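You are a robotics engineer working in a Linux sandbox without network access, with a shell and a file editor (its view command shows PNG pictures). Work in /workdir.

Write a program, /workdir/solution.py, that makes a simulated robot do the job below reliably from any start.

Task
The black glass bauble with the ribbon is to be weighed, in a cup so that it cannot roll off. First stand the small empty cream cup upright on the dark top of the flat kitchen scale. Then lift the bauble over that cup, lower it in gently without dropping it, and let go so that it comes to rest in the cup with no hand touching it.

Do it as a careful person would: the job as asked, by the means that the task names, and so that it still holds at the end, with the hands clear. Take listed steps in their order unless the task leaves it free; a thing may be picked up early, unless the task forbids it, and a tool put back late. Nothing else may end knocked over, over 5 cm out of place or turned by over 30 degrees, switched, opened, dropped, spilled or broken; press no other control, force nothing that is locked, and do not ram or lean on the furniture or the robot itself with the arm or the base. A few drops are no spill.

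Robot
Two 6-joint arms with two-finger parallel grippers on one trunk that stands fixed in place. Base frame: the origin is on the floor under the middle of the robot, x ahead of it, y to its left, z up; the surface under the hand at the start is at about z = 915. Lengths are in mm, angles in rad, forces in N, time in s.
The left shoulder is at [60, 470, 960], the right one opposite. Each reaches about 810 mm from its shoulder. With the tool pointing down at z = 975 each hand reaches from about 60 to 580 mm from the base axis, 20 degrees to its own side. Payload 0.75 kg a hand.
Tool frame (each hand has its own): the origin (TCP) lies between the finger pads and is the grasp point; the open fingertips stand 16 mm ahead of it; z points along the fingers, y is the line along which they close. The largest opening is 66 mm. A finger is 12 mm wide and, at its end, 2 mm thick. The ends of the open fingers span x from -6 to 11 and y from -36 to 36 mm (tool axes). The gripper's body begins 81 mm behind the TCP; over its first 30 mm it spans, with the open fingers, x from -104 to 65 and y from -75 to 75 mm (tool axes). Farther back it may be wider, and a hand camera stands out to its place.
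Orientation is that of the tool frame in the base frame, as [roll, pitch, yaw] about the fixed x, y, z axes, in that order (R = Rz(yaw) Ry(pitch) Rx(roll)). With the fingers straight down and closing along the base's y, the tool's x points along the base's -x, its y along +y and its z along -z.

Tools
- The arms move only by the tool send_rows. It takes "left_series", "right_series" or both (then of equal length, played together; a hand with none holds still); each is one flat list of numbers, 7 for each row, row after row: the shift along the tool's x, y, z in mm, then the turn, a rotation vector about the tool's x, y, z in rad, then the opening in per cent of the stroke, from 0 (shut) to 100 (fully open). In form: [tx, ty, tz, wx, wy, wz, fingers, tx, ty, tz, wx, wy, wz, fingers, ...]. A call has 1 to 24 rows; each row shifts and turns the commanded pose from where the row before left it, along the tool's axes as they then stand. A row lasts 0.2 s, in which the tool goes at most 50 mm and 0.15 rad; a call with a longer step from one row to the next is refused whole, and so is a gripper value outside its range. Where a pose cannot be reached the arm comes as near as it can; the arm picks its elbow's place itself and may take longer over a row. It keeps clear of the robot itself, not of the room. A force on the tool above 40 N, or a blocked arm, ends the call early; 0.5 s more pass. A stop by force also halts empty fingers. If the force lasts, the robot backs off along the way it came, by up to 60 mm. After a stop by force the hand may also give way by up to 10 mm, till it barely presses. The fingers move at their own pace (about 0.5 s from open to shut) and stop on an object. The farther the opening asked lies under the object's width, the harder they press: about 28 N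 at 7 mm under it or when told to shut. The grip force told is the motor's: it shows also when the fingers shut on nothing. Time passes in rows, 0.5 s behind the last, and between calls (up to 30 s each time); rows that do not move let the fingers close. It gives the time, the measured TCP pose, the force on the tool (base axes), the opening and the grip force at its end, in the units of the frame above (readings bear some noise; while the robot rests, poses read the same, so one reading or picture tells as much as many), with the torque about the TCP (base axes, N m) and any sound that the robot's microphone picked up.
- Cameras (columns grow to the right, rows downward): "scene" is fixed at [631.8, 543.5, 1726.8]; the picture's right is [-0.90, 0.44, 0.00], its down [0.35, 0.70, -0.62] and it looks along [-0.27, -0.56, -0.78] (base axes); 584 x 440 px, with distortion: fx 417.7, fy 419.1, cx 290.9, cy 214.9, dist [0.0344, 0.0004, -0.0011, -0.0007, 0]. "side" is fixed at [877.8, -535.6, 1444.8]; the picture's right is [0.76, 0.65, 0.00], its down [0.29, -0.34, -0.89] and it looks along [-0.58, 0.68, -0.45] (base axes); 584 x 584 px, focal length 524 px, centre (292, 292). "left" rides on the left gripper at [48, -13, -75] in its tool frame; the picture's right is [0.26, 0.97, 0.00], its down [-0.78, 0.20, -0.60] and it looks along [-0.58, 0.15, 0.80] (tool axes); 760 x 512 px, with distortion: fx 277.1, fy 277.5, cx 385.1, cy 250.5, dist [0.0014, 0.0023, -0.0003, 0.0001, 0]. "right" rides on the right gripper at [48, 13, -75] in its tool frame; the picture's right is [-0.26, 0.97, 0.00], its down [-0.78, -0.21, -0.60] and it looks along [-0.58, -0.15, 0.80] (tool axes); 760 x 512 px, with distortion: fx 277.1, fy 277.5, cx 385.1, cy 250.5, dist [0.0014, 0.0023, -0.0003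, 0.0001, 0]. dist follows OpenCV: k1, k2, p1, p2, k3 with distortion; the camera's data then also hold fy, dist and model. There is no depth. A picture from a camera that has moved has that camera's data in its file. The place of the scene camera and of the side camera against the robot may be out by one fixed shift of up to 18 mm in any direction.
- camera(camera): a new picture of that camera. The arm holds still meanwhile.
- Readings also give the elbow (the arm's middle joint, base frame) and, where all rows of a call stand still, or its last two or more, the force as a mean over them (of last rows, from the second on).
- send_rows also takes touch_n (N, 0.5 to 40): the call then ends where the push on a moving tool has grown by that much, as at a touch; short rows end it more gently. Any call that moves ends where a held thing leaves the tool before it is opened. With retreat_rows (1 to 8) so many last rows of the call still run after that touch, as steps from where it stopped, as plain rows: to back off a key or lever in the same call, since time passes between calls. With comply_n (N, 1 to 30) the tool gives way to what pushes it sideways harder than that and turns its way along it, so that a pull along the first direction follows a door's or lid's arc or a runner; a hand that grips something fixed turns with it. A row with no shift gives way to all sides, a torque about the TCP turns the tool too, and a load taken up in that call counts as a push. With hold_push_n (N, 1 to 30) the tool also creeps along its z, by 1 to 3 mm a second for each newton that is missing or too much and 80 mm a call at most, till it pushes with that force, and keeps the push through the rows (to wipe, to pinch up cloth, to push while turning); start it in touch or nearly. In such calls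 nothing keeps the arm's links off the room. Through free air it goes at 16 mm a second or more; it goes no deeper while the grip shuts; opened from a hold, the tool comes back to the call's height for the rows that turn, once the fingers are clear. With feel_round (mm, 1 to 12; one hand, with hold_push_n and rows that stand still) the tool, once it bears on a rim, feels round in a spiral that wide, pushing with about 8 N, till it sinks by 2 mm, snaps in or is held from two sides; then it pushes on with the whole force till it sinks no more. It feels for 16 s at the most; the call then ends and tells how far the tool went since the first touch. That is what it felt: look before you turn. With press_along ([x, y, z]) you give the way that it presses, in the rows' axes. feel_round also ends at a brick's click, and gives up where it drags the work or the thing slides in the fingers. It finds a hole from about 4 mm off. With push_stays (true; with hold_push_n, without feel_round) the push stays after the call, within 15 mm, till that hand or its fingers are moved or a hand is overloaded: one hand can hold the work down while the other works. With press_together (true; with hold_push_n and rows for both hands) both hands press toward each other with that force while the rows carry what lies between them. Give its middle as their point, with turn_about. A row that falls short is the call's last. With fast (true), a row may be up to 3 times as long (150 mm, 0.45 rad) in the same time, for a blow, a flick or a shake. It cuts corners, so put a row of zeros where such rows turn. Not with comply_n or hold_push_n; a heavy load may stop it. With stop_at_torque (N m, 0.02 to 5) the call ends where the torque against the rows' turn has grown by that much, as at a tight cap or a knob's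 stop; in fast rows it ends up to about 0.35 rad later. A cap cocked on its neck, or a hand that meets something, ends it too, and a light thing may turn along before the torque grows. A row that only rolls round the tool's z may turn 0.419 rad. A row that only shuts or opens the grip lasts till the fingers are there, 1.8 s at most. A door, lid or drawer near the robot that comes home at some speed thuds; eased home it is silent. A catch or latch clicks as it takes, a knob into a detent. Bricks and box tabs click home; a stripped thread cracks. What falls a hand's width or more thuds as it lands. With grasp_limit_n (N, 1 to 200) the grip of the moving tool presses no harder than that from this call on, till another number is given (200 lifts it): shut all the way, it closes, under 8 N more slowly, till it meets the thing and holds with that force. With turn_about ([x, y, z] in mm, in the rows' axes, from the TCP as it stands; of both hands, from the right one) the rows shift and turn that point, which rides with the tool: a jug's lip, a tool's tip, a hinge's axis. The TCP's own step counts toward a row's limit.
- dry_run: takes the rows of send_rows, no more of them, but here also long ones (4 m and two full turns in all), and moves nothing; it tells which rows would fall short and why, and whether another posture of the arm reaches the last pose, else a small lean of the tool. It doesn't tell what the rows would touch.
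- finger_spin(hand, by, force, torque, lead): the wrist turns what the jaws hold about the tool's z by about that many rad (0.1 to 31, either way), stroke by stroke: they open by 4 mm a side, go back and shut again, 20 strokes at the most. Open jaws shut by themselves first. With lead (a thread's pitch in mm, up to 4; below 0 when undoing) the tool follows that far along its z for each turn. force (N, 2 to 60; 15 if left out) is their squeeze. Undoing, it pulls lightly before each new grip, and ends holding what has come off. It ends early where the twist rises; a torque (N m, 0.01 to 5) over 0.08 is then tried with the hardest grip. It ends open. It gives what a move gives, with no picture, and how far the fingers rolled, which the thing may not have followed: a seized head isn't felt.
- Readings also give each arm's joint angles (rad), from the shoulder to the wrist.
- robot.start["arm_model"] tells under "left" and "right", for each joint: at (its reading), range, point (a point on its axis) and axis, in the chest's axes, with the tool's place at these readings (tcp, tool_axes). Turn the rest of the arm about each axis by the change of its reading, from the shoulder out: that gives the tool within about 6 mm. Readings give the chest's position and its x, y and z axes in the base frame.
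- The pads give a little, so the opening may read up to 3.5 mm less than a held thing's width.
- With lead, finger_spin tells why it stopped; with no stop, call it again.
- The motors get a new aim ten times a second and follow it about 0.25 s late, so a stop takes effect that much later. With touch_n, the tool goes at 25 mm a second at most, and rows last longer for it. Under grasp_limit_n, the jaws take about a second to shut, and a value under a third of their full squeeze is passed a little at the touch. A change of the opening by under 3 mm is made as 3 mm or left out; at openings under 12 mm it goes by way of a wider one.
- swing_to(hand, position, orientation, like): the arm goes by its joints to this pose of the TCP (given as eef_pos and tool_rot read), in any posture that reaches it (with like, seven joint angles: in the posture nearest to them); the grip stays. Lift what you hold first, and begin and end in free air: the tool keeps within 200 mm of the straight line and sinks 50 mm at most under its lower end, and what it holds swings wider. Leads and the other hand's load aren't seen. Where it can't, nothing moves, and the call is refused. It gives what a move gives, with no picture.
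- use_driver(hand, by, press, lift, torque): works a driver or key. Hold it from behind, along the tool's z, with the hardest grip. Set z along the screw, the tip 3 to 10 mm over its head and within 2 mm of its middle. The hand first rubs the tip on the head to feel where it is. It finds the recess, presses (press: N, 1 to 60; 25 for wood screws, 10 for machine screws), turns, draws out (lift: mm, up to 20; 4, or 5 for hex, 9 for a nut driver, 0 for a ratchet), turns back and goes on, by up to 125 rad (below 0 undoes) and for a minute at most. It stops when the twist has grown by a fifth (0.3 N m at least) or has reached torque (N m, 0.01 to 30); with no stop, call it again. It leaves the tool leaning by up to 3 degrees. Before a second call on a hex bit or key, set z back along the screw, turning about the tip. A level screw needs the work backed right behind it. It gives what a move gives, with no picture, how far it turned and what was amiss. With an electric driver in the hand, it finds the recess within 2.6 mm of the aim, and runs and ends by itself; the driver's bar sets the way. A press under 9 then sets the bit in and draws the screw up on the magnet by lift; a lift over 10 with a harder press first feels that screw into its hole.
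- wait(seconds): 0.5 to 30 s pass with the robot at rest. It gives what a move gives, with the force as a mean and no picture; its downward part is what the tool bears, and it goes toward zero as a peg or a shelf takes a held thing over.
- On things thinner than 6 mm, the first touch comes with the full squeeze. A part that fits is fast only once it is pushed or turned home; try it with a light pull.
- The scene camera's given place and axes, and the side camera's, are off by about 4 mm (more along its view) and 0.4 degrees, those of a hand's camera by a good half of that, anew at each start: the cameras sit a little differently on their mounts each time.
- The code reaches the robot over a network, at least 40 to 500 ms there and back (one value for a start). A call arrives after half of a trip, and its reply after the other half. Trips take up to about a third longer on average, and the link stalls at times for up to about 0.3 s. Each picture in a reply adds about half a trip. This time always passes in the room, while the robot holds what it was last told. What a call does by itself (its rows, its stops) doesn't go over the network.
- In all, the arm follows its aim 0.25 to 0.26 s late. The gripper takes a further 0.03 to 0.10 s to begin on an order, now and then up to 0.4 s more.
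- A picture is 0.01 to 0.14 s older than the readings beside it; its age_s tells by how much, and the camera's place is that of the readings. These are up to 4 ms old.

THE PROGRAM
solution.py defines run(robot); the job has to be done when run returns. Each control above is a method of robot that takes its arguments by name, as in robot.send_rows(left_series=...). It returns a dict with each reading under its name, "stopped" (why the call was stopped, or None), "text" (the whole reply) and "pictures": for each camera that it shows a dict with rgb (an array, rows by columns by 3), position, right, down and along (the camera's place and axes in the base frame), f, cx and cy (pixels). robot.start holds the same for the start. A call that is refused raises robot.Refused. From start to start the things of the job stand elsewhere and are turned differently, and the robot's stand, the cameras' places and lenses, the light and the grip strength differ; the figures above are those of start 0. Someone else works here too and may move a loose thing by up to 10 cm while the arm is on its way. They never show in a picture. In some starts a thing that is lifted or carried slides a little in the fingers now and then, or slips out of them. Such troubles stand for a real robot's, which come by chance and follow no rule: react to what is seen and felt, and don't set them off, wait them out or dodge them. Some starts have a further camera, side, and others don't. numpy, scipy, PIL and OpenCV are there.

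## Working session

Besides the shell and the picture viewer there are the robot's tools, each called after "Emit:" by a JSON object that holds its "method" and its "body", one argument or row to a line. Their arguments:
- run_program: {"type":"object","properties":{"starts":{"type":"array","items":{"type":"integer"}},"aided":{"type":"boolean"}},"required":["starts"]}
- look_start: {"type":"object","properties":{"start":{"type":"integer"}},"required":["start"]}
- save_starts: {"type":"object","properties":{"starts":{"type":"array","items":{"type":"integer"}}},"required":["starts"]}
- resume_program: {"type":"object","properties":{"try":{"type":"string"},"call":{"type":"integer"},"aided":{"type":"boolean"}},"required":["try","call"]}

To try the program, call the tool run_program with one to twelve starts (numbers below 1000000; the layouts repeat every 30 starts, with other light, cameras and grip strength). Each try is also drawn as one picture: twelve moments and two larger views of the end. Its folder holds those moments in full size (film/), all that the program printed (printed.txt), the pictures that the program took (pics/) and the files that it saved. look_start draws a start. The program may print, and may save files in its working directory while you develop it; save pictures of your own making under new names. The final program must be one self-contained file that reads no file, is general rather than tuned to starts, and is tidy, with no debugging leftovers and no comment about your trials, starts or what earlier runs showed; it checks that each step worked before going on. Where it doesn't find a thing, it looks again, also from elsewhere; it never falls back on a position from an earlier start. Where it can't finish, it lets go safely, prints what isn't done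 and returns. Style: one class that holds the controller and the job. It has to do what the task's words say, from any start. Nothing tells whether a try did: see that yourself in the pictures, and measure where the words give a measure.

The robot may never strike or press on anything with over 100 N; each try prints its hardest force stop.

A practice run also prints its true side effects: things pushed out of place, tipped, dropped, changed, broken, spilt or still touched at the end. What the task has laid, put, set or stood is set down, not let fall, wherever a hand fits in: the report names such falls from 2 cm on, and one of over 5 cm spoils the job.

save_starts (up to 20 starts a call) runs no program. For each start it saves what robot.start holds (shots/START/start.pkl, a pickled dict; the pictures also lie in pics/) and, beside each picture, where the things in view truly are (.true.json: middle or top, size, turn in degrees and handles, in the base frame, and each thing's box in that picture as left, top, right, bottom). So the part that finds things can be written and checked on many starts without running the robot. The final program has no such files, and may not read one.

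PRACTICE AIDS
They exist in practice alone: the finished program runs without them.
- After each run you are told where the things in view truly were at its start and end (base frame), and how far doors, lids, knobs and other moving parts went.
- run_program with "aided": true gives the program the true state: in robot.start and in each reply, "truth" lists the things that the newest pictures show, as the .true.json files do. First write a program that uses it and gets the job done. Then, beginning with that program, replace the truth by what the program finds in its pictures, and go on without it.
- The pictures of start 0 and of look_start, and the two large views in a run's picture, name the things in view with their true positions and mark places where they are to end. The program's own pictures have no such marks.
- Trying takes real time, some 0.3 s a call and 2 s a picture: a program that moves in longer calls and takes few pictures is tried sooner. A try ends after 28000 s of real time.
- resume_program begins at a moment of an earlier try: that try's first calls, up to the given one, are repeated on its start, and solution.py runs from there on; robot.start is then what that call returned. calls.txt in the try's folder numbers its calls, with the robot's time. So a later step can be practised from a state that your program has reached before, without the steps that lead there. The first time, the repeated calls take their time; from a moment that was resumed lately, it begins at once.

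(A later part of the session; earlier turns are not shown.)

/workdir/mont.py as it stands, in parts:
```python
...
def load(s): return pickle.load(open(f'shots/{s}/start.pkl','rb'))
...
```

```bash
cd /workdir; cat > ends.py <<'EOF'
import sys, glob, json, re
import numpy as np, cv2
from PIL import Image, ImageDraw
def proj(c, p):
    q = np.array([c["right"], c["down"], c["along"]]) @ (np.array(p) - c["position"])
    return c["cx"] + c["f"] * q[0] / q[2], c["cy"] + c.get("fy", c["f"]) * q[1] / q[2]
items = [a.split(":") for a in sys.argv[2:]]
tiles = []
for s, xy in items:
    d = glob.glob(f"runs/{sys.argv[1]}_start{s}")[0]
    p = [*map(float, xy.split(",")), 985]
    row = []
    film = sorted(glob.glob(d + "/film/*.png"))[-1]
    for cam in ("scene", "side"):
        js = sorted(glob.glob(d + f"/pics/*_{cam}.json"))
        if not js:
            row.append(Image.new("RGB", (210, 260))); continue
        c = json.load(open(js[-1]))
        im = Image.open(film if cam == "scene" else js[-1].replace(".json", ".png")).convert("RGB")
        u, v = proj(c, p)
        k = im.size[0] / 584
        r = 1.0 if cam == "scene" else 1.25
        row.append(im.crop([int(k * x) for x in (u - 42 * r, v - 46 * r, u + 42 * r, v + 58 * r)]).resize((210, 260), Image.LANCZOS))
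    t = Image.new("RGB", (424, 264)); t.paste(row[0], (0, 0)); t.paste(row[1], (210, 0))
    ImageDraw.Draw(t).text((3, 3), s, fill=(255, 255, 0))
    tiles.append(t)
W = 3
m = Image.new("RGB", (424 * W, 264 * ((len(tiles) + W - 1) // W)))
for i, t in enumerate(tiles):
    m.paste(t, (424 * (i % W), 264 * (i // W)))
m.save("v/ends.png")
EOF
python ends.py 019 100:585,13 101:422,-70 102:490,-50 103:523,-8 104:538,47 105:550,146 106:603,-61 107:562,77 108:496,30 109:552,72 110:433,-22 111:582,-166; for s in 100 101 102 103 104 105 106 107 108 109 110 111; do echo $s $(ls runs/019_start$s/pics | grep -c side.png) $(grep -ci -E "thud|sound" runs/019_start$s/calls.txt); done; head -5 runs/019_start100/calls.txt | cut -c1-300
```

```text
100 8 0
101 8 0
102 7 0
103 9 0
104 11 0
105 7 0
106 10 0
107 8 0
108 8 0
109 11 0
110 7 0
111 11 0
1 26.6 s send_rows
2 27.4 s swing_to
3 32.8 s send_rows
4 36.0 s send_rows
5 37.4 s send_rows
```

View /workdir/v/ends.png

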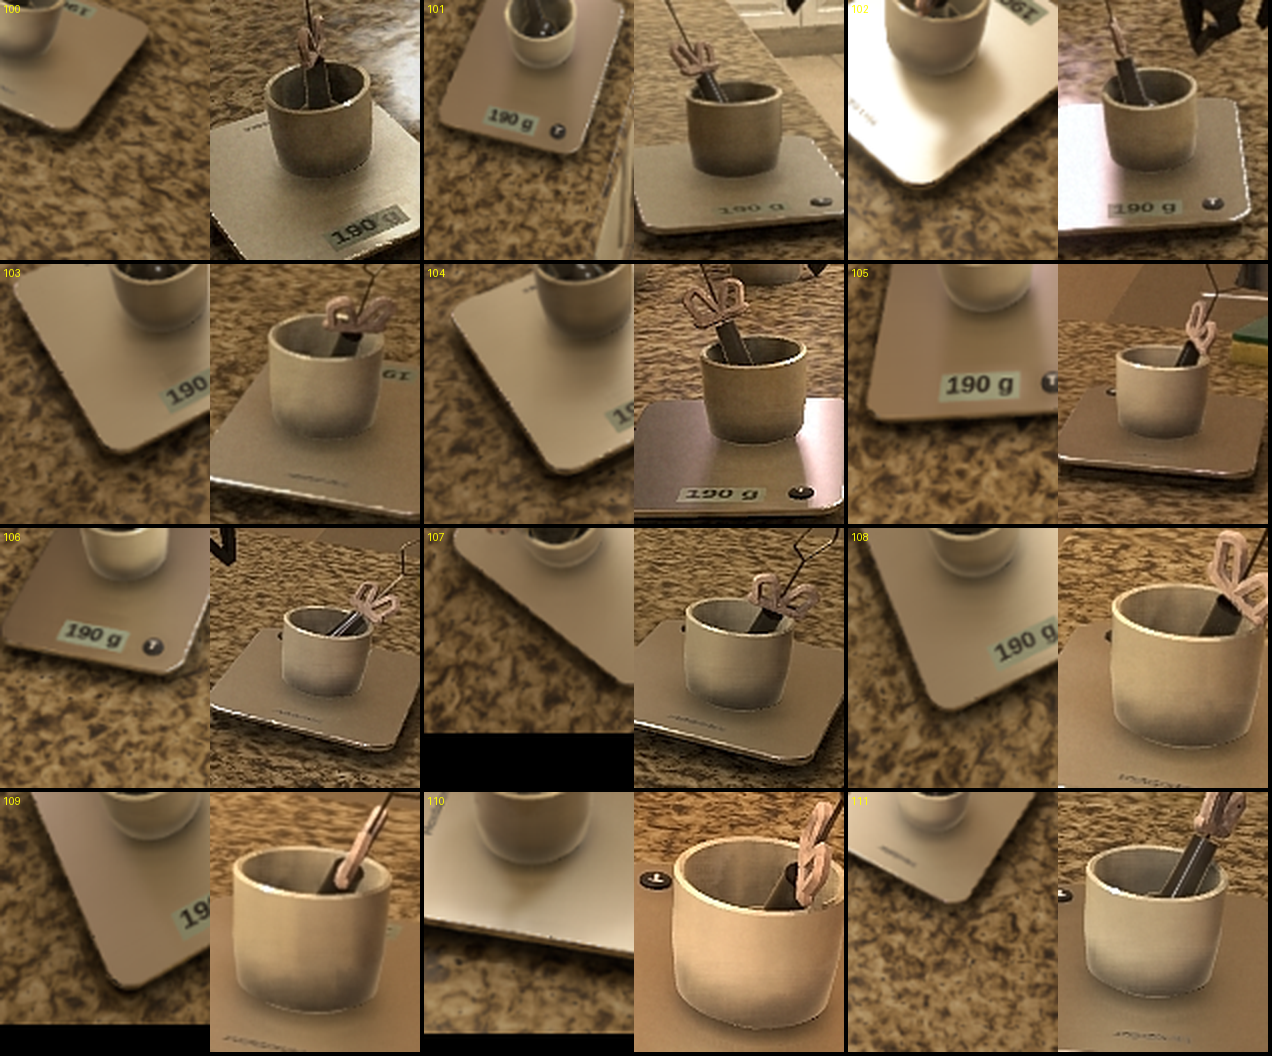

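Emit:
{"method": "run_program", "body": {
  "starts": [112,113,114,115,116,117,118,119,120,121,122,123],
  "aided": false
}}

```text
start 112: the program ran to its end; ended at 236 s after 160 calls; force stops 0; side effects: none; picture: runs/020_start112/film.png
truly, at the start (base frame, mm): tasting cup middle [534.0, -284.0, 948.0], turned -49.0 degrees; kitchen scale pan top [550.0, -106.0, 933.0], turned 180.0 degrees; glass bauble middle [430.0, 212.0, 1005.0], turned -48.0 degrees; kitchen scale tare button middle [495.0, -2.0, 934.0], slid to -0.0 (shut 0.0, open 2.0); kitchen scale middle [550.0, -88.0, 924.0], turned 180.0 degrees; film lid middle [576.0, -400.0, 973.0], its own corners [[550.0, -364.0, 972.0], [550.0, -436.0, 972.0], [610.0, -436.0, 972.0], [610.0, -364.0, 972.0]], 100% lying open; sponge middle [630.0, 490.0, 931.0]; rice cup middle [580.0, -400.0, 944.0], turned -90.0 degrees
truly, at the end (base frame, mm): tasting cup middle [554.0, -106.0, 966.0], turned -30.0 degrees; kitchen scale pan top [550.0, -106.0, 933.0], turned 180.0 degrees; glass bauble middle [584.0, -86.0, 1021.0], turned -78.0 degrees; film lid middle [576.0, -400.0, 973.0], its own corners [[550.0, -364.0, 972.0], [550.0, -436.0, 972.0], [610.0, -436.0, 972.0], [610.0, -364.0, 972.0]], 100% lying open; rice cup middle [580.0, -400.0, 944.0], turned -90.0 degrees; cereal bowl middle [610.0, -590.0, 949.0], turned 180.0 degrees; sponge middle [630.0, 490.0, 931.0]
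truly, parts that move: kitchen scale tare button slides from 0 (shut) to 2 (open) mm: -0 at the start, -0 to -0 on the way, -0 at the end; cutlery drawer slides from 0 (shut) to 410 (open) mm: 0 at the start, 0 to 0 on the way, 0 at the end; dial turns from 0 (shut) to 355 (open) degrees: 0 at the start, 0 to 0 on the way, 0 at the end
Done: the bauble rests in the cup on the scale.

start 113: the program ran to its end; ended at 311 s after 181 calls; force stops 0; side effects: none; picture: runs/020_start113/film.png
truly, at the start (base frame, mm): tasting cup middle [455.0, -266.0, 948.0], turned 161.0 degrees; kitchen scale pan top [650.0, -93.0, 933.0], turned 180.0 degrees; glass bauble middle [477.0, 175.0, 1005.0], turned -173.0 degrees; kitchen scale tare button middle [595.0, 11.0, 934.0], slid to -0.0 (shut 0.0, open 2.0); kitchen scale middle [650.0, -75.0, 924.0], turned 180.0 degrees
truly, at the end (base frame, mm): tasting cup middle [648.0, -106.0, 966.0], turned 152.0 degrees; kitchen scale pan top [650.0, -93.0, 933.0], turned -180.0 degrees; glass bauble middle [679.0, -88.0, 1012.0], turned 157.0 degrees; film lid middle [676.0, -600.0, 973.0], its own corners [[650.0, -564.0, 972.0], [650.0, -636.0, 972.0], [710.0, -636.0, 972.0], [710.0, -564.0, 972.0]], 100% lying open
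truly, parts that move: kitchen scale tare button slides from 0 (shut) to 2 (open) mm: -0 at the start, -0 to -0 on the way, -0 at the end; linen drawer slides from 0 (shut) to 410 (open) mm: 0 at the start, 0 to 0 on the way, 0 at the end
Setback: the cup is not where it was.
Done: the bauble rests in the cup on the scale.

start 114: the program ran to its end; ended at 286 s after 192 calls; force stops 0; side effects: none; picture: runs/020_start114/film.png
truly, at the start (base frame, mm): tasting cup middle [526.0, -129.0, 948.0], turned 70.0 degrees; kitchen scale pan top [600.0, 70.0, 933.0], turned 180.0 degrees; glass bauble middle [547.0, 239.0, 1005.0], turned 84.0 degrees; kitchen scale tare button middle [545.0, 174.0, 934.0], slid to -0.0 (shut 0.0, open 2.0); kitchen scale middle [600.0, 88.0, 924.0], turned 180.0 degrees
truly, at the end (base frame, mm): tasting cup middle [592.0, 69.0, 966.0], turned 109.0 degrees; kitchen scale pan top [600.0, 70.0, 933.0], turned 180.0 degrees; glass bauble middle [621.0, 47.0, 1021.0], turned 69.0 degrees; film lid middle [626.0, -550.0, 973.0], its own corners [[600.0, -514.0, 972.0], [600.0, -586.0, 972.0], [660.0, -586.0, 972.0], [660.0, -514.0, 972.0]], 100% lying open; rice cup middle [630.0, -550.0, 944.0], turned -90.0 degrees
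truly, parts that move: kitchen scale tare button slides from 0 (shut) to 2 (open) mm: -0 at the start, -0 to -0 on the way, -0 at the end; linen drawer slides from 0 (shut) to 410 (open) mm: 0 at the start, 0 to 0 on the way, 0 at the end
Done: the bauble rests in the cup on the scale.

start 115: the program ran to its end; ended at 344 s after 176 calls; force stops 0; side effects: none; picture: runs/020_start115/film.png
truly, at the start (base frame, mm): tasting cup middle [470.0, -86.0, 948.0], turned 65.0 degrees; kitchen scale pan top [550.0, 83.0, 933.0], turned 180.0 degrees; glass bauble middle [368.0, 240.0, 1005.0], turned -54.0 degrees; kitchen scale tare button middle [495.0, 187.0, 934.0], slid to -0.0 (shut 0.0, open 2.0); film lid middle [576.0, -400.0, 973.0], its own corners [[550.0, -364.0, 972.0], [550.0, -436.0, 972.0], [610.0, -436.0, 972.0], [610.0, -364.0, 972.0]], 100% lying open; rice cup middle [580.0, -400.0, 944.0], turned -90.0 degrees; kitchen scale middle [550.0, 101.0, 924.0], turned 180.0 degrees; cereal bowl middle [610.0, -590.0, 949.0], turned -180.0 degrees
truly, at the end (base frame, mm): tasting cup middle [551.0, 83.0, 966.0], turned 92.0 degrees; kitchen scale pan top [550.0, 83.0, 933.0], turned 180.0 degrees; glass bauble middle [581.0, 63.0, 1021.0], turned -59.0 degrees; film lid middle [576.0, -400.0, 973.0], its own corners [[550.0, -364.0, 972.0], [550.0, -436.0, 972.0], [610.0, -436.0, 972.0], [610.0, -364.0, 972.0]], 100% lying open; rice cup middle [580.0, -400.0, 944.0], turned -90.0 degrees; cereal bowl middle [610.0, -590.0, 949.0], turned -180.0 degrees; sponge middle [630.0, 490.0, 931.0]; kitchen scale tare button middle [495.0, 187.0, 934.0], slid to -0.0 (shut 0.0, open 2.0)
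truly, parts that move: kitchen scale tare button slides from 0 (shut) to 2 (open) mm: -0 at the start, -0 to -0 on the way, -0 at the end; linen drawer slides from 0 (shut) to 410 (open) mm: 0 at the start, 0 to 0 on the way, 0 at the end
Setback: the cup is not where it was.
Done: the bauble rests in the cup on the scale.

start 116: the program ran to its end; ended at 168 s after 109 calls; force stops 0; side effects: none; picture: runs/020_start116/film.png
truly, at the start (base frame, mm): tasting cup middle [480.0, -330.0, 948.0], turned -126.0 degrees; kitchen scale pan top [596.0, -168.0, 933.0], turned 180.0 degrees; glass bauble middle [459.0, 158.0, 1005.0], turned -8.0 degrees; kitchen scale tare button middle [541.0, -64.0, 934.0], slid to -0.0 (shut 0.0, open 2.0); kitchen scale middle [596.0, -150.0, 924.0], turned 180.0 degrees; sponge middle [630.0, 290.0, 931.0]
truly, at the end (base frame, mm): tasting cup middle [598.0, -167.0, 966.0], turned -114.0 degrees; kitchen scale pan top [596.0, -168.0, 933.0], turned 180.0 degrees; glass bauble middle [627.0, -147.0, 1011.0], turned -39.0 degrees; film lid middle [576.0, -600.0, 973.0], its own corners [[550.0, -564.0, 972.0], [550.0, -636.0, 972.0], [610.0, -636.0, 972.0], [610.0, -564.0, 972.0]], 100% lying open; rice cup middle [580.0, -600.0, 944.0], turned -90.0 degrees; sponge middle [630.0, 290.0, 931.0]
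truly, parts that move: kitchen scale tare button slides from 0 (shut) to 2 (open) mm: -0 at the start, -0 to -0 on the way, -0 at the end; linen drawer slides from 0 (shut) to 410 (open) mm: 0 at the start, 0 to 0 on the way, 0 at the end; dial turns from 0 (shut) to 355 (open) degrees: 0 at the start, 0 to 0 on the way, 0 at the end
Done: the bauble rests in the cup on the scale.

start 117: the program ran to its end; ended at 161 s after 101 calls; force stops 0; side effects: none; picture: runs/020_start117/film.png
truly, at the start (base frame, mm): tasting cup middle [523.0, -300.0, 948.0], turned 98.0 degrees; kitchen scale pan top [550.0, -77.0, 933.0], turned 180.0 degrees; glass bauble middle [403.0, 50.0, 1005.0], turned 5.0 degrees; kitchen scale middle [550.0, -59.0, 924.0], turned 180.0 degrees; kitchen scale tare button middle [495.0, 27.0, 934.0], slid to -0.0 (shut 0.0, open 2.0)
truly, at the end (base frame, mm): tasting cup middle [554.0, -73.0, 966.0], turned 118.0 degrees; kitchen scale pan top [550.0, -77.0, 933.0], turned 180.0 degrees; glass bauble middle [584.0, -53.0, 1020.0], turned -17.0 degrees; film lid middle [576.0, -700.0, 973.0], its own corners [[550.0, -664.0, 972.0], [550.0, -736.0, 972.0], [610.0, -736.0, 972.0], [610.0, -664.0, 972.0]], 100% lying open; rice cup middle [580.0, -700.0, 944.0], turned -90.0 degrees
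truly, parts that move: kitchen scale tare button slides from 0 (shut) to 2 (open) mm: -0 at the start, -0 to -0 on the way, -0 at the end; linen drawer slides from 0 (shut) to 410 (open) mm: 0 at the start, 0 to 0 on the way, 0 at the end
Done: the bauble rests in the cup on the scale.

start 118: the program ran to its end; ended at 311 s after 177 calls; force stops 0; side effects: none; picture: runs/020_start118/film.png
truly, at the start (base frame, mm): tasting cup middle [440.0, -281.0, 948.0], turned -5.0 degrees; kitchen scale pan top [600.0, -134.0, 933.0], turned 180.0 degrees; glass bauble middle [551.0, 178.0, 1005.0], turned 159.0 degrees; kitchen scale tare button middle [545.0, -30.0, 934.0], slid to -0.0 (shut 0.0, open 2.0); kitchen scale middle [600.0, -116.0, 924.0], turned 180.0 degrees
truly, at the end (base frame, mm): tasting cup middle [602.0, -136.0, 966.0], turned -12.0 degrees; kitchen scale pan top [600.0, -134.0, 933.0], turned 180.0 degrees; glass bauble middle [633.0, -116.0, 1019.0], turned 131.0 degrees
truly, parts that move: kitchen scale tare button slides from 0 (shut) to 2 (open) mm: -0 at the start, -0 to -0 on the way, -0 at the end; linen drawer slides from 0 (shut) to 410 (open) mm: 0 at the start, 0 to 0 on the way, 0 at the end
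Setback: the cup is not where it was.
Done: the bauble rests in the cup on the scale.

start 119: the program ran to its end; ended at 259 s after 173 calls; force stops 0; side effects: none; picture: runs/020_start119/film.png
truly, at the start (base frame, mm): tasting cup middle [589.0, -109.0, 948.0], turned -133.0 degrees; kitchen scale pan top [600.0, 128.0, 933.0], turned 180.0 degrees; glass bauble middle [457.0, 381.0, 1005.0], turned 127.0 degrees; film lid middle [626.0, -450.0, 973.0], its own corners [[600.0, -414.0, 972.0], [600.0, -486.0, 972.0], [660.0, -486.0, 972.0], [660.0, -414.0, 972.0]], 100% lying open; kitchen scale tare button middle [545.0, 232.0, 934.0], slid to -0.0 (shut 0.0, open 2.0); rice cup middle [630.0, -450.0, 944.0], turned -90.0 degrees; kitchen scale middle [600.0, 146.0, 924.0], turned 180.0 degrees
truly, at the end (base frame, mm): tasting cup middle [601.0, 130.0, 966.0], turned -70.0 degrees; kitchen scale pan top [600.0, 128.0, 933.0], turned -180.0 degrees; glass bauble middle [636.0, 118.0, 1021.0], turned 105.0 degrees; film lid middle [626.0, -450.0, 973.0], its own corners [[600.0, -414.0, 972.0], [600.0, -486.0, 972.0], [660.0, -486.0, 972.0], [660.0, -414.0, 972.0]], 100% lying open; rice cup middle [630.0, -450.0, 944.0], turned -90.0 degrees; kitchen scale tare button middle [545.0, 232.0, 934.0], slid to -0.0 (shut 0.0, open 2.0); sponge middle [680.0, 440.0, 931.0]
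truly, parts that move: kitchen scale tare button slides from 0 (shut) to 2 (open) mm: -0 at the start, -0 to -0 on the way, -0 at the end; linen drawer slides from 0 (shut) to 410 (open) mm: 0 at the start, 0 to 0 on the way, 0 at the end
Setback: the cup is not where it was.
Done: the bauble rests in the cup on the scale.

start 120: the program ran to its end; ended at 307 s after 185 calls; force stops 0; side effects: none; picture: runs/020_start120/film.png
truly, at the start (base frame, mm): tasting cup middle [421.0, -199.0, 948.0], turned 167.0 degrees; kitchen scale pan top [550.0, 83.0, 933.0], turned 180.0 degrees; glass bauble middle [625.0, 314.0, 1005.0], turned 80.0 degrees; kitchen scale tare button middle [495.0, 187.0, 934.0], slid to -0.0 (shut 0.0, open 2.0); kitchen scale middle [550.0, 101.0, 924.0], turned 180.0 degrees
truly, at the end (base frame, mm): tasting cup middle [553.0, 78.0, 966.0], turned -147.0 degrees; kitchen scale pan top [550.0, 83.0, 933.0], turned 180.0 degrees; glass bauble middle [583.0, 57.0, 1021.0], turned 61.0 degrees; film lid middle [576.0, -400.0, 973.0], its own corners [[550.0, -364.0, 972.0], [550.0, -436.0, 972.0], [610.0, -436.0, 972.0], [610.0, -364.0, 972.0]], 100% lying open; rice cup middle [580.0, -400.0, 944.0], turned -90.0 degrees; cereal bowl middle [610.0, -590.0, 949.0], turned 180.0 degrees; sponge middle [630.0, 490.0, 931.0]; kitchen scale tare button middle [495.0, 187.0, 934.0], slid to -0.0 (shut 0.0, open 2.0)
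truly, parts that move: kitchen scale tare button slides from 0 (shut) to 2 (open) mm: -0 at the start, -0 to -0 on the way, -0 at the end
Setback: the cup is not where it was.
Done: the bauble rests in the cup on the scale.

start 121: the program ran to its end; ended at 173 s after 100 calls; force stops 0; side effects: none; picture: runs/020_start121/film.png
truly, at the start (base frame, mm): tasting cup middle [419.0, -316.0, 948.0], turned -134.0 degrees; kitchen scale pan top [550.0, -149.0, 933.0], turned 180.0 degrees; glass bauble middle [367.0, 44.0, 1005.0], turned 17.0 degrees; kitchen scale middle [550.0, -131.0, 924.0], turned 180.0 degrees; film lid middle [576.0, -500.0, 973.0], its own corners [[550.0, -464.0, 972.0], [550.0, -536.0, 972.0], [610.0, -536.0, 972.0], [610.0, -464.0, 972.0]], 100% lying open; kitchen scale tare button middle [495.0, -45.0, 934.0], slid to -0.0 (shut 0.0, open 2.0); sponge middle [630.0, 390.0, 931.0]; rice cup middle [580.0, -500.0, 944.0], turned -90.0 degrees
truly, at the end (base frame, mm): tasting cup middle [550.0, -145.0, 966.0], turned -129.0 degrees; kitchen scale pan top [550.0, -149.0, 933.0], turned 180.0 degrees; glass bauble middle [584.0, -130.0, 1019.0], turned -9.0 degrees; film lid middle [576.0, -500.0, 973.0], its own corners [[550.0, -464.0, 972.0], [550.0, -536.0, 972.0], [610.0, -536.0, 972.0], [610.0, -464.0, 972.0]], 100% lying open; rice cup middle [580.0, -500.0, 944.0], turned -90.0 degrees; sponge middle [630.0, 390.0, 931.0]; cereal bowl middle [610.0, -690.0, 949.0], turned 180.0 degrees
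truly, parts that move: kitchen scale tare button slides from 0 (shut) to 2 (open) mm: -0 at the start, -0 to -0 on the way, -0 at the end; dial turns from 0 (shut) to 355 (open) degrees: 0 at the start, 0 to 0 on the way, 0 at the end
Done: the bauble rests in the cup on the scale.

start 122: the program ran to its end; ended at 185 s after 140 calls; force stops 0; side effects: none; picture: runs/020_start122/film.png
truly, at the start (base frame, mm): tasting cup middle [464.0, -268.0, 948.0], turned 158.0 degrees; kitchen scale pan top [510.0, -68.0, 933.0], turned 180.0 degrees; glass bauble middle [432.0, 262.0, 1005.0], turned 38.0 degrees; kitchen scale middle [510.0, -50.0, 924.0], turned 180.0 degrees; kitchen scale tare button middle [455.0, 36.0, 934.0], slid to -0.0 (shut 0.0, open 2.0)
truly, at the end (base frame, mm): tasting cup middle [501.0, -54.0, 966.0], turned 175.0 degrees; kitchen scale pan top [510.0, -68.0, 933.0], turned 180.0 degrees; glass bauble middle [519.0, -86.0, 1021.0], turned 18.0 degrees; film lid middle [676.0, -500.0, 973.0], its own corners [[650.0, -464.0, 972.0], [650.0, -536.0, 972.0], [710.0, -536.0, 972.0], [710.0, -464.0, 972.0]], 100% lying open; rice cup middle [680.0, -500.0, 944.0], turned -90.0 degrees
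truly, parts that move: kitchen scale tare button slides from 0 (shut) to 2 (open) mm: -0 at the start, -0 to -0 on the way, -0 at the end; linen drawer slides from 0 (shut) to 410 (open) mm: 0 at the start, 0 to 0 on the way, 0 at the end
Done: the bauble rests in the cup on the scale.

start 123: the program ran to its end; ended at 209 s after 133 calls; force stops 0; side effects: none; picture: runs/020_start123/film.png
truly, at the start (base frame, mm): tasting cup middle [404.0, -33.0, 948.0], turned 7.0 degrees; kitchen scale pan top [600.0, 135.0, 933.0], turned 180.0 degrees; glass bauble middle [460.0, 404.0, 1005.0], turned 155.0 degrees; kitchen scale tare button middle [545.0, 239.0, 934.0], slid to -0.0 (shut 0.0, open 2.0); film lid middle [626.0, -450.0, 973.0], its own corners [[600.0, -414.0, 972.0], [600.0, -486.0, 972.0], [660.0, -486.0, 972.0], [660.0, -414.0, 972.0]], 100% lying open; rice cup middle [630.0, -450.0, 944.0], turned -90.0 degrees; kitchen scale middle [600.0, 153.0, 924.0], turned 180.0 degrees
truly, at the end (base frame, mm): tasting cup middle [600.0, 132.0, 966.0], turned 21.0 degrees; kitchen scale pan top [600.0, 135.0, 933.0], turned -180.0 degrees; glass bauble middle [632.0, 113.0, 1019.0], turned 128.0 degrees; film lid middle [626.0, -450.0, 973.0], its own corners [[600.0, -414.0, 972.0], [600.0, -486.0, 972.0], [660.0, -486.0, 972.0], [660.0, -414.0, 972.0]], 100% lying open; rice cup middle [630.0, -450.0, 944.0], turned -90.0 degrees; kitchen scale tare button middle [545.0, 239.0, 934.0], slid to -0.0 (shut 0.0, open 2.0); sponge middle [680.0, 440.0, 931.0]
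truly, parts that move: kitchen scale tare button slides from 0 (shut) to 2 (open) mm: -0 at the start, -0 to -0 on the way, -0 at the end; linen drawer slides from 0 (shut) to 410 (open) mm: 0 at the start, 0 to 0 on the way, 0 at the end
Setback: the cup is not where it was.
Done: the bauble rests in the cup on the scale.
```

```bash
cd /workdir; sed -i 's/im = Image.open(film if cam == "scene" else js\[-1\].replace(".json", ".png"))/im = Image.open(js[-1].replace(".json", ".png"))/' ends.py; python ends.py 020 112:554,-106 113:648,-106 114:592,69 115:551,83 116:598,-167 117:554,-73 118:602,-136 119:601,130 120:553,78 121:550,-145 122:501,-54 123:600,132
```

```text
(no output)
```

View /workdir/v/ends.png

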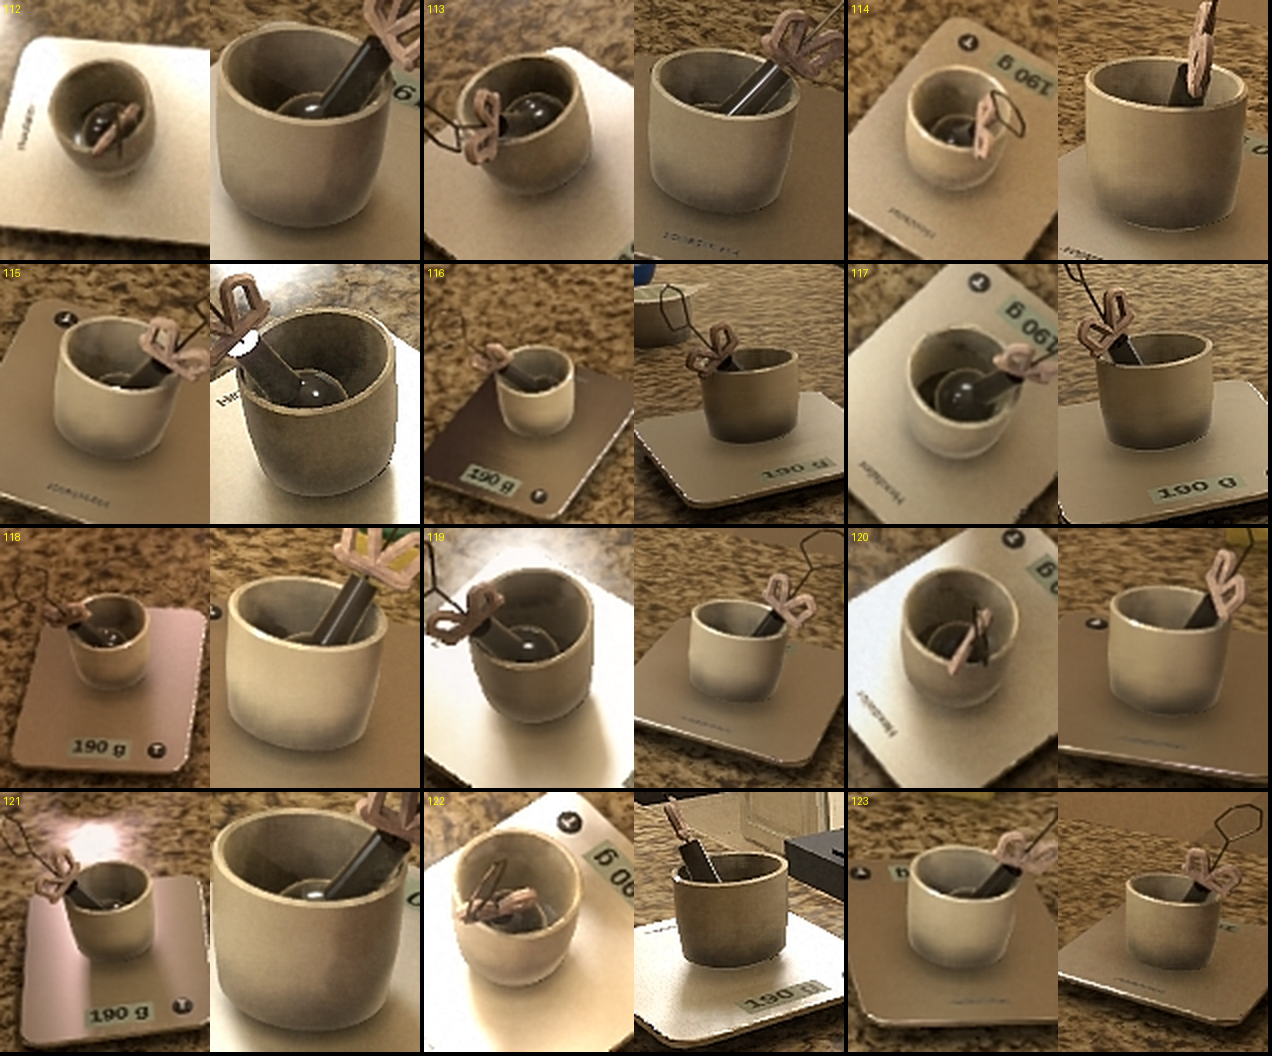

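Emit:
{"method": "run_program", "body": {
  "starts": [124,125,126,127,128,129,5021,48358,170309,333334,612347,905113],
  "aided": false
}}

```text
start 124: the program ran to its end; ended at 150 s after 101 calls; force stops 0; side effects: none; picture: runs/021_start124/film.png
truly, at the start (base frame, mm): tasting cup middle [391.0, -3.0, 948.0], turned 160.0 degrees; kitchen scale pan top [550.0, 124.0, 933.0], turned 180.0 degrees; glass bauble middle [364.0, 334.0, 1005.0], turned -173.0 degrees; kitchen scale tare button middle [495.0, 228.0, 934.0], slid to -0.0 (shut 0.0, open 2.0); film lid middle [576.0, -500.0, 973.0], its own corners [[550.0, -464.0, 972.0], [550.0, -536.0, 972.0], [610.0, -536.0, 972.0], [610.0, -464.0, 972.0]], 100% lying open; rice cup middle [580.0, -500.0, 944.0], turned -90.0 degrees; kitchen scale middle [550.0, 142.0, 924.0], turned 180.0 degrees; sponge middle [630.0, 390.0, 931.0]; cereal bowl middle [610.0, -690.0, 949.0], turned -180.0 degrees
truly, at the end (base frame, mm): tasting cup middle [551.0, 124.0, 966.0], turned 174.0 degrees; kitchen scale pan top [550.0, 124.0, 933.0], turned 180.0 degrees; glass bauble middle [583.0, 106.0, 1020.0], turned 175.0 degrees; film lid middle [576.0, -500.0, 973.0], its own corners [[550.0, -464.0, 972.0], [550.0, -536.0, 972.0], [610.0, -536.0, 972.0], [610.0, -464.0, 972.0]], 100% lying open; rice cup middle [580.0, -500.0, 944.0], turned -90.0 degrees; kitchen scale tare button middle [495.0, 228.0, 934.0], slid to -0.0 (shut 0.0, open 2.0); sponge middle [630.0, 390.0, 931.0]; cereal bowl middle [610.0, -690.0, 949.0], turned -180.0 degrees
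truly, parts that move: kitchen scale tare button slides from 0 (shut) to 2 (open) mm: -0 at the start, -0 to -0 on the way, -0 at the end; linen drawer slides from 0 (shut) to 410 (open) mm: 0 at the start, 0 to 0 on the way, 0 at the end
Done: the bauble rests in the cup on the scale.

start 125: the program ran to its end; ended at 163 s after 114 calls; force stops 0; side effects: none; picture: runs/021_start125/film.png
truly, at the start (base frame, mm): tasting cup middle [506.0, -302.0, 948.0], turned 49.0 degrees; kitchen scale pan top [469.0, -118.0, 933.0], turned 180.0 degrees; glass bauble middle [450.0, 100.0, 1005.0], turned 105.0 degrees; kitchen scale middle [469.0, -100.0, 924.0], turned 180.0 degrees; kitchen scale tare button middle [414.0, -14.0, 934.0], slid to -0.0 (shut 0.0, open 2.0); sponge middle [630.0, 340.0, 931.0]
truly, at the end (base frame, mm): tasting cup middle [459.0, -101.0, 966.0], turned 70.0 degrees; kitchen scale pan top [469.0, -118.0, 933.0], turned 180.0 degrees; glass bauble middle [458.0, -99.0, 1027.0], turned 93.0 degrees; film lid middle [576.0, -550.0, 973.0], its own corners [[550.0, -514.0, 972.0], [550.0, -586.0, 972.0], [610.0, -586.0, 972.0], [610.0, -514.0, 972.0]], 100% lying open; rice cup middle [580.0, -550.0, 944.0], turned -90.0 degrees; sponge middle [630.0, 340.0, 931.0]
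truly, parts that move: kitchen scale tare button slides from 0 (shut) to 2 (open) mm: -0 at the start, -0 to -0 on the way, -0 at the end; dial turns from 0 (shut) to 355 (open) degrees: 0 at the start, 0 to 0 on the way, 0 at the end
Done: the bauble rests in the cup on the scale.

start 126: the program ran to its end; ended at 184 s after 130 calls; force stops 0; side effects: none; picture: runs/021_start126/film.png
truly, at the start (base frame, mm): tasting cup middle [405.0, -111.0, 948.0], turned -61.0 degrees; kitchen scale pan top [600.0, 92.0, 933.0], turned 180.0 degrees; glass bauble middle [600.0, 267.0, 1005.0], turned -102.0 degrees; kitchen scale tare button middle [545.0, 196.0, 934.0], slid to -0.0 (shut 0.0, open 2.0); kitchen scale middle [600.0, 110.0, 924.0], turned 180.0 degrees
truly, at the end (base frame, mm): tasting cup middle [603.0, 90.0, 966.0], turned -37.0 degrees; kitchen scale pan top [600.0, 92.0, 933.0], turned 180.0 degrees; glass bauble middle [634.0, 72.0, 1020.0], turned -116.0 degrees; film lid middle [626.0, -450.0, 973.0], its own corners [[600.0, -414.0, 972.0], [600.0, -486.0, 972.0], [660.0, -486.0, 972.0], [660.0, -414.0, 972.0]], 100% lying open; rice cup middle [630.0, -450.0, 944.0], turned -90.0 degrees; kitchen scale tare button middle [545.0, 196.0, 934.0], slid to -0.0 (shut 0.0, open 2.0)
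truly, parts that move: kitchen scale tare button slides from 0 (shut) to 2 (open) mm: -0 at the start, -0 to -0 on the way, -0 at the end; linen drawer slides from 0 (shut) to 410 (open) mm: 0 at the start, 0 to 0 on the way, 0 at the end
Done: the bauble rests in the cup on the scale.

start 127: the program ran to its end; ended at 159 s after 97 calls; force stops 0; side effects: none; picture: runs/021_start127/film.png
truly, at the start (base frame, mm): tasting cup middle [452.0, -371.0, 948.0], turned -157.0 degrees; kitchen scale pan top [488.0, -68.0, 933.0], turned 180.0 degrees; glass bauble middle [300.0, 181.0, 1005.0], turned 143.0 degrees; kitchen scale middle [488.0, -50.0, 924.0], turned 180.0 degrees; kitchen scale tare button middle [433.0, 36.0, 934.0], slid to -0.0 (shut 0.0, open 2.0); sponge middle [630.0, 390.0, 931.0]
truly, at the end (base frame, mm): tasting cup middle [478.0, -53.0, 966.0], turned -122.0 degrees; kitchen scale pan top [488.0, -68.0, 933.0], turned -180.0 degrees; glass bauble middle [503.0, -80.0, 1021.0], turned 146.0 degrees; film lid middle [576.0, -500.0, 973.0], its own corners [[550.0, -464.0, 972.0], [550.0, -536.0, 972.0], [610.0, -536.0, 972.0], [610.0, -464.0, 972.0]], 100% lying open; rice cup middle [580.0, -500.0, 944.0], turned -90.0 degrees; cereal bowl middle [610.0, -690.0, 949.0], turned -180.0 degrees
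truly, parts that move: kitchen scale tare button slides from 0 (shut) to 2 (open) mm: -0 at the start, -0 to -0 on the way, -0 at the end; dial turns from 0 (shut) to 355 (open) degrees: 0 at the start, 0 to 0 on the way, 0 at the end; linen drawer slides from 0 (shut) to 410 (open) mm: 0 at the start, 0 to 0 on the way, 0 at the end
Done: the bauble rests in the cup on the scale.

start 128: the program ran to its end; ended at 173 s after 110 calls; force stops 0; side effects: none; picture: runs/021_start128/film.png
truly, at the start (base frame, mm): tasting cup middle [377.0, 13.0, 948.0], turned -176.0 degrees; kitchen scale pan top [550.0, 200.0, 933.0], turned 180.0 degrees; glass bauble middle [410.0, 385.0, 1005.0], turned -53.0 degrees; kitchen scale tare button middle [495.0, 304.0, 934.0], slid to -0.0 (shut 0.0, open 2.0); kitchen scale middle [550.0, 218.0, 924.0], turned 180.0 degrees; cereal bowl middle [610.0, -390.0, 949.0], turned -180.0 degrees; cereal bowl middle [610.0, -580.0, 949.0], turned -180.0 degrees; film lid middle [576.0, -200.0, 973.0], its own corners [[550.0, -164.0, 972.0], [550.0, -236.0, 972.0], [610.0, -236.0, 972.0], [610.0, -164.0, 972.0]], 100% lying open; rice cup middle [580.0, -200.0, 944.0], turned -90.0 degrees
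truly, at the end (base frame, mm): tasting cup middle [551.0, 201.0, 966.0], turned -148.0 degrees; kitchen scale pan top [550.0, 200.0, 933.0], turned -180.0 degrees; glass bauble middle [583.0, 186.0, 1020.0], turned -75.0 degrees; kitchen scale tare button middle [495.0, 304.0, 934.0], slid to -0.0 (shut 0.0, open 2.0); cereal bowl middle [610.0, -390.0, 949.0], turned -180.0 degrees; cereal bowl middle [610.0, -580.0, 949.0], turned -180.0 degrees; kitchen scale middle [550.0, 218.0, 924.0], turned -180.0 degrees; film lid middle [576.0, -200.0, 973.0], its own corners [[550.0, -164.0, 972.0], [550.0, -236.0, 972.0], [610.0, -236.0, 972.0], [610.0, -164.0, 972.0]], 100% lying open; rice cup middle [580.0, -200.0, 944.0], turned -90.0 degrees
truly, parts that move: kitchen scale tare button slides from 0 (shut) to 2 (open) mm: -0 at the start, -0 to -0 on the way, -0 at the end; cutlery drawer slides from 0 (shut) to 410 (open) mm: 0 at the start, 0 to 0 on the way, 0 at the end; linen drawer slides from 0 (shut) to 410 (open) mm: 0 at the start, 0 to 0 on the way, 0 at the end; dial turns from 0 (shut) to 355 (open) degrees: 0 at the start, 0 to 0 on the way, 0 at the end
Done: the bauble rests in the cup on the scale.

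start 129: the program ran to its end; ended at 157 s after 99 calls; force stops 0; side effects: none; picture: runs/021_start129/film.png
truly, at the start (base frame, mm): tasting cup middle [494.0, -234.0, 948.0], turned -96.0 degrees; kitchen scale pan top [408.0, -68.0, 933.0], turned 180.0 degrees; glass bauble middle [445.0, 201.0, 1005.0], turned -123.0 degrees; kitchen scale middle [408.0, -50.0, 924.0], turned 180.0 degrees; kitchen scale tare button middle [353.0, 36.0, 934.0], slid to -0.0 (shut 0.0, open 2.0); sponge middle [630.0, 390.0, 931.0]
truly, at the end (base frame, mm): tasting cup middle [410.0, -68.0, 966.0], turned -70.0 degrees; kitchen scale pan top [408.0, -68.0, 933.0], turned 180.0 degrees; glass bauble middle [427.0, -100.0, 1018.0], turned -140.0 degrees; film lid middle [576.0, -500.0, 973.0], its own corners [[550.0, -464.0, 972.0], [550.0, -536.0, 972.0], [610.0, -536.0, 972.0], [610.0, -464.0, 972.0]], 100% lying open; rice cup middle [580.0, -500.0, 944.0], turned -90.0 degrees; sponge middle [630.0, 390.0, 931.0]; cereal bowl middle [610.0, -690.0, 949.0], turned 180.0 degrees
truly, parts that move: kitchen scale tare button slides from 0 (shut) to 2 (open) mm: -0 at the start, -0 to -0 on the way, -0 at the end; dial turns from 0 (shut) to 355 (open) degrees: 0 at the start, 0 to 0 on the way, 0 at the end
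Done: the bauble rests in the cup on the scale.

start 5021: the program ran to its end; ended at 195 s after 116 calls; force stops 0; side effects: none; picture: runs/021_start5021/film.png
truly, at the start (base frame, mm): tasting cup middle [464.0, -359.0, 948.0], turned -85.0 degrees; kitchen scale pan top [427.0, -68.0, 933.0], turned 180.0 degrees; glass bauble middle [397.0, 247.0, 1005.0], turned -161.0 degrees; kitchen scale middle [427.0, -50.0, 924.0], turned 180.0 degrees; kitchen scale tare button middle [372.0, 36.0, 934.0], slid to -0.0 (shut 0.0, open 2.0)
truly, at the end (base frame, mm): tasting cup middle [428.0, -74.0, 966.0], turned -49.0 degrees; kitchen scale pan top [427.0, -68.0, 933.0], turned 180.0 degrees; glass bauble middle [452.0, -101.0, 1023.0], turned 179.0 degrees; film lid middle [626.0, -500.0, 973.0], its own corners [[600.0, -464.0, 972.0], [600.0, -536.0, 972.0], [660.0, -536.0, 972.0], [660.0, -464.0, 972.0]], 100% lying open; rice cup middle [630.0, -500.0, 944.0], turned -90.0 degrees
truly, parts that move: kitchen scale tare button slides from 0 (shut) to 2 (open) mm: -0 at the start, -0 to -0 on the way, -0 at the end; cutlery drawer slides from 0 (shut) to 410 (open) mm: 0 at the start, 0 to 0 on the way, 0 at the end; linen drawer slides from 0 (shut) to 410 (open) mm: 0 at the start, 0 to 0 on the way, 0 at the end
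Done: the bauble rests in the cup on the scale.

start 48358: the program ran to its end; ended at 318 s after 188 calls; force stops 0; side effects: none; picture: runs/021_start48358/film.png
truly, at the start (base frame, mm): tasting cup middle [440.0, -281.0, 948.0], turned -5.0 degrees; kitchen scale pan top [600.0, -134.0, 933.0], turned 180.0 degrees; glass bauble middle [551.0, 178.0, 1005.0], turned 159.0 degrees; kitchen scale tare button middle [545.0, -30.0, 934.0], slid to -0.0 (shut 0.0, open 2.0); kitchen scale middle [600.0, -116.0, 924.0], turned 180.0 degrees
truly, at the end (base frame, mm): tasting cup middle [604.0, -138.0, 966.0], turned -3.0 degrees; kitchen scale pan top [600.0, -134.0, 933.0], turned 180.0 degrees; glass bauble middle [639.0, -124.0, 1018.0], turned 126.0 degrees
truly, parts that move: kitchen scale tare button slides from 0 (shut) to 2 (open) mm: -0 at the start, -0 to -0 on the way, -0 at the end; linen drawer slides from 0 (shut) to 410 (open) mm: 0 at the start, 0 to 0 on the way, 0 at the end
Setback: the cup is not where it was.
Done: the bauble rests in the cup on the scale.

start 170309: the program ran to its end; ended at 310 s after 171 calls; force stops 0; side effects: none; picture: runs/021_start170309/film.png
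truly, at the start (base frame, mm): tasting cup middle [589.0, -109.0, 948.0], turned -133.0 degrees; kitchen scale pan top [600.0, 128.0, 933.0], turned 180.0 degrees; glass bauble middle [457.0, 381.0, 1005.0], turned 127.0 degrees; kitchen scale tare button middle [545.0, 232.0, 934.0], slid to -0.0 (shut 0.0, open 2.0); film lid middle [626.0, -450.0, 973.0], its own corners [[600.0, -414.0, 972.0], [600.0, -486.0, 972.0], [660.0, -486.0, 972.0], [660.0, -414.0, 972.0]], 100% lying open; kitchen scale middle [600.0, 146.0, 924.0], turned 180.0 degrees; rice cup middle [630.0, -450.0, 944.0], turned -90.0 degrees
truly, at the end (base frame, mm): tasting cup middle [601.0, 130.0, 966.0], turned -108.0 degrees; kitchen scale pan top [600.0, 128.0, 933.0], turned -180.0 degrees; glass bauble middle [633.0, 113.0, 1017.0], turned 103.0 degrees; film lid middle [626.0, -450.0, 973.0], its own corners [[600.0, -414.0, 972.0], [600.0, -486.0, 972.0], [660.0, -486.0, 972.0], [660.0, -414.0, 972.0]], 100% lying open; rice cup middle [630.0, -450.0, 944.0], turned -90.0 degrees; kitchen scale tare button middle [545.0, 232.0, 934.0], slid to -0.0 (shut 0.0, open 2.0); sponge middle [680.0, 440.0, 931.0]
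truly, parts that move: kitchen scale tare button slides from 0 (shut) to 2 (open) mm: -0 at the start, -0 to -0 on the way, -0 at the end; linen drawer slides from 0 (shut) to 410 (open) mm: 0 at the start, 0 to 0 on the way, 0 at the end; dial turns from 0 (shut) to 355 (open) degrees: 0 at the start, 0 to 0 on the way, 0 at the end
Done: the bauble rests in the cup on the scale.

start 333334: the program ran to its end; ended at 164 s after 115 calls; force stops 0; side effects: none; picture: runs/021_start333334/film.png
truly, at the start (base frame, mm): tasting cup middle [391.0, -3.0, 948.0], turned 160.0 degrees; kitchen scale pan top [550.0, 124.0, 933.0], turned 180.0 degrees; glass bauble middle [364.0, 334.0, 1005.0], turned -173.0 degrees; kitchen scale tare button middle [495.0, 228.0, 934.0], slid to -0.0 (shut 0.0, open 2.0); film lid middle [576.0, -500.0, 973.0], its own corners [[550.0, -464.0, 972.0], [550.0, -536.0, 972.0], [610.0, -536.0, 972.0], [610.0, -464.0, 972.0]], 100% lying open; rice cup middle [580.0, -500.0, 944.0], turned -90.0 degrees; kitchen scale middle [550.0, 142.0, 924.0], turned 180.0 degrees; sponge middle [630.0, 390.0, 931.0]; cereal bowl middle [610.0, -690.0, 949.0], turned -180.0 degrees
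truly, at the end (base frame, mm): tasting cup middle [553.0, 121.0, 966.0], turned 170.0 degrees; kitchen scale pan top [550.0, 124.0, 933.0], turned -180.0 degrees; glass bauble middle [580.0, 98.0, 1022.0], turned 172.0 degrees; film lid middle [576.0, -500.0, 973.0], its own corners [[550.0, -464.0, 972.0], [550.0, -536.0, 972.0], [610.0, -536.0, 972.0], [610.0, -464.0, 972.0]], 100% lying open; rice cup middle [580.0, -500.0, 944.0], turned -90.0 degrees; kitchen scale tare button middle [495.0, 228.0, 934.0], slid to -0.0 (shut 0.0, open 2.0); sponge middle [630.0, 390.0, 931.0]; cereal bowl middle [610.0, -690.0, 949.0], turned -180.0 degrees
truly, parts that move: kitchen scale tare button slides from 0 (shut) to 2 (open) mm: -0 at the start, -0 to -0 on the way, -0 at the end; linen drawer slides from 0 (shut) to 410 (open) mm: 0 at the start, 0 to 0 on the way, 0 at the end
Done: the bauble rests in the cup on the scale.

start 612347: the program ran to its end; ended at 274 s after 186 calls; force stops 0; side effects: none; picture: runs/021_start612347/film.png
truly, at the start (base frame, mm): tasting cup middle [409.0, -108.0, 948.0], turned -58.0 degrees; kitchen scale pan top [550.0, 87.0, 933.0], turned 180.0 degrees; glass bauble middle [420.0, 317.0, 1005.0], turned 164.0 degrees; kitchen scale tare button middle [495.0, 191.0, 934.0], slid to -0.0 (shut 0.0, open 2.0); film lid middle [576.0, -400.0, 973.0], its own corners [[550.0, -364.0, 972.0], [550.0, -436.0, 972.0], [610.0, -436.0, 972.0], [610.0, -364.0, 972.0]], 100% lying open; rice cup middle [580.0, -400.0, 944.0], turned -90.0 degrees; kitchen scale middle [550.0, 105.0, 924.0], turned 180.0 degrees; cereal bowl middle [610.0, -590.0, 949.0], turned -180.0 degrees
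truly, at the end (base frame, mm): tasting cup middle [552.0, 90.0, 966.0], turned -33.0 degrees; kitchen scale pan top [550.0, 87.0, 933.0], turned -180.0 degrees; glass bauble middle [585.0, 74.0, 1021.0], turned 150.0 degrees; film lid middle [576.0, -400.0, 973.0], its own corners [[550.0, -364.0, 972.0], [550.0, -436.0, 972.0], [610.0, -436.0, 972.0], [610.0, -364.0, 972.0]], 100% lying open; rice cup middle [580.0, -400.0, 944.0], turned -90.0 degrees; cereal bowl middle [610.0, -590.0, 949.0], turned -180.0 degrees; sponge middle [630.0, 490.0, 931.0]; kitchen scale tare button middle [495.0, 191.0, 934.0], slid to -0.0 (shut 0.0, open 2.0)
truly, parts that move: kitchen scale tare button slides from 0 (shut) to 2 (open) mm: -0 at the start, -0 to -0 on the way, -0 at the end; linen drawer slides from 0 (shut) to 410 (open) mm: 0 at the start, 0 to 0 on the way, 0 at the end
Setback: the cup is not where it was.
Done: the bauble rests in the cup on the scale.

start 905113: the program ran to its end; ended at 186 s after 120 calls; force stops 0; side effects: none; picture: runs/021_start905113/film.png
truly, at the start (base frame, mm): tasting cup middle [582.0, -216.0, 948.0], turned 71.0 degrees; kitchen scale pan top [540.0, -18.0, 933.0], turned 180.0 degrees; glass bauble middle [585.0, 168.0, 1005.0], turned 179.0 degrees; kitchen scale tare button middle [485.0, 86.0, 934.0], slid to -0.0 (shut 0.0, open 2.0); kitchen scale middle [540.0, 0.0, 924.0], turned 180.0 degrees
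truly, at the end (base frame, mm): tasting cup middle [534.0, -3.0, 966.0], turned 81.0 degrees; kitchen scale pan top [540.0, -18.0, 933.0], turned 180.0 degrees; glass bauble middle [559.0, -30.0, 1019.0], turned 165.0 degrees; film lid middle [626.0, -450.0, 973.0], its own corners [[600.0, -414.0, 972.0], [600.0, -486.0, 972.0], [660.0, -486.0, 972.0], [660.0, -414.0, 972.0]], 100% lying open; rice cup middle [630.0, -450.0, 944.0], turned -90.0 degrees
truly, parts that move: kitchen scale tare button slides from 0 (shut) to 2 (open) mm: -0 at the start, -0 to -0 on the way, -0 at the end; dial turns from 0 (shut) to 355 (open) degrees: 0 at the start, 0 to 0 on the way, 0 at the end
Setback: the cup is not where it was.
Done: the bauble rests in the cup on the scale.
```

```bash
cd /workdir; python ends.py 021 124:551,124 125:459,-101 126:603,90 127:478,-53 128:551,201 129:410,-68 5021:428,-74 48358:604,-138 170309:601,130 333334:553,121 612347:552,90 905113:534,-3; cmp solution.py runs/021_start905113/solution.py && echo "solution.py is the tried file"; grep -n -E "open\(|pickle|truth|start [0-9]|FORCE|debug|TODO" solution.py; grep -n "#" solution.py; awk 'length>120' solution.py | wc -l; python -m pyflakes solution.py 2>&1 | head; grep -l "not where it was" runs/0{19,20,21}_start*/printed.txt | wc -l; cat runs/0{19,20,21}_start*/printed.txt | sort | uniq -c; for d in runs/0{19,20,21}_start*; do ls $d/pics | grep -q side.png || echo no side $d; done
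```

```text
solution.py is the tried file
398:# The joints are: base, shoulder, elbow, wrist, roll. Friction keeps them at least this far from their aim.
560:    # The arms
705:    # The cameras
778:    # Finding things
912:    # Planning
983:    # Handling things
0
python3.13: No module named pyflakes
14
     36 Done: the bauble rests in the cup on the scale.
     14 Setback: the cup is not where it was.
```

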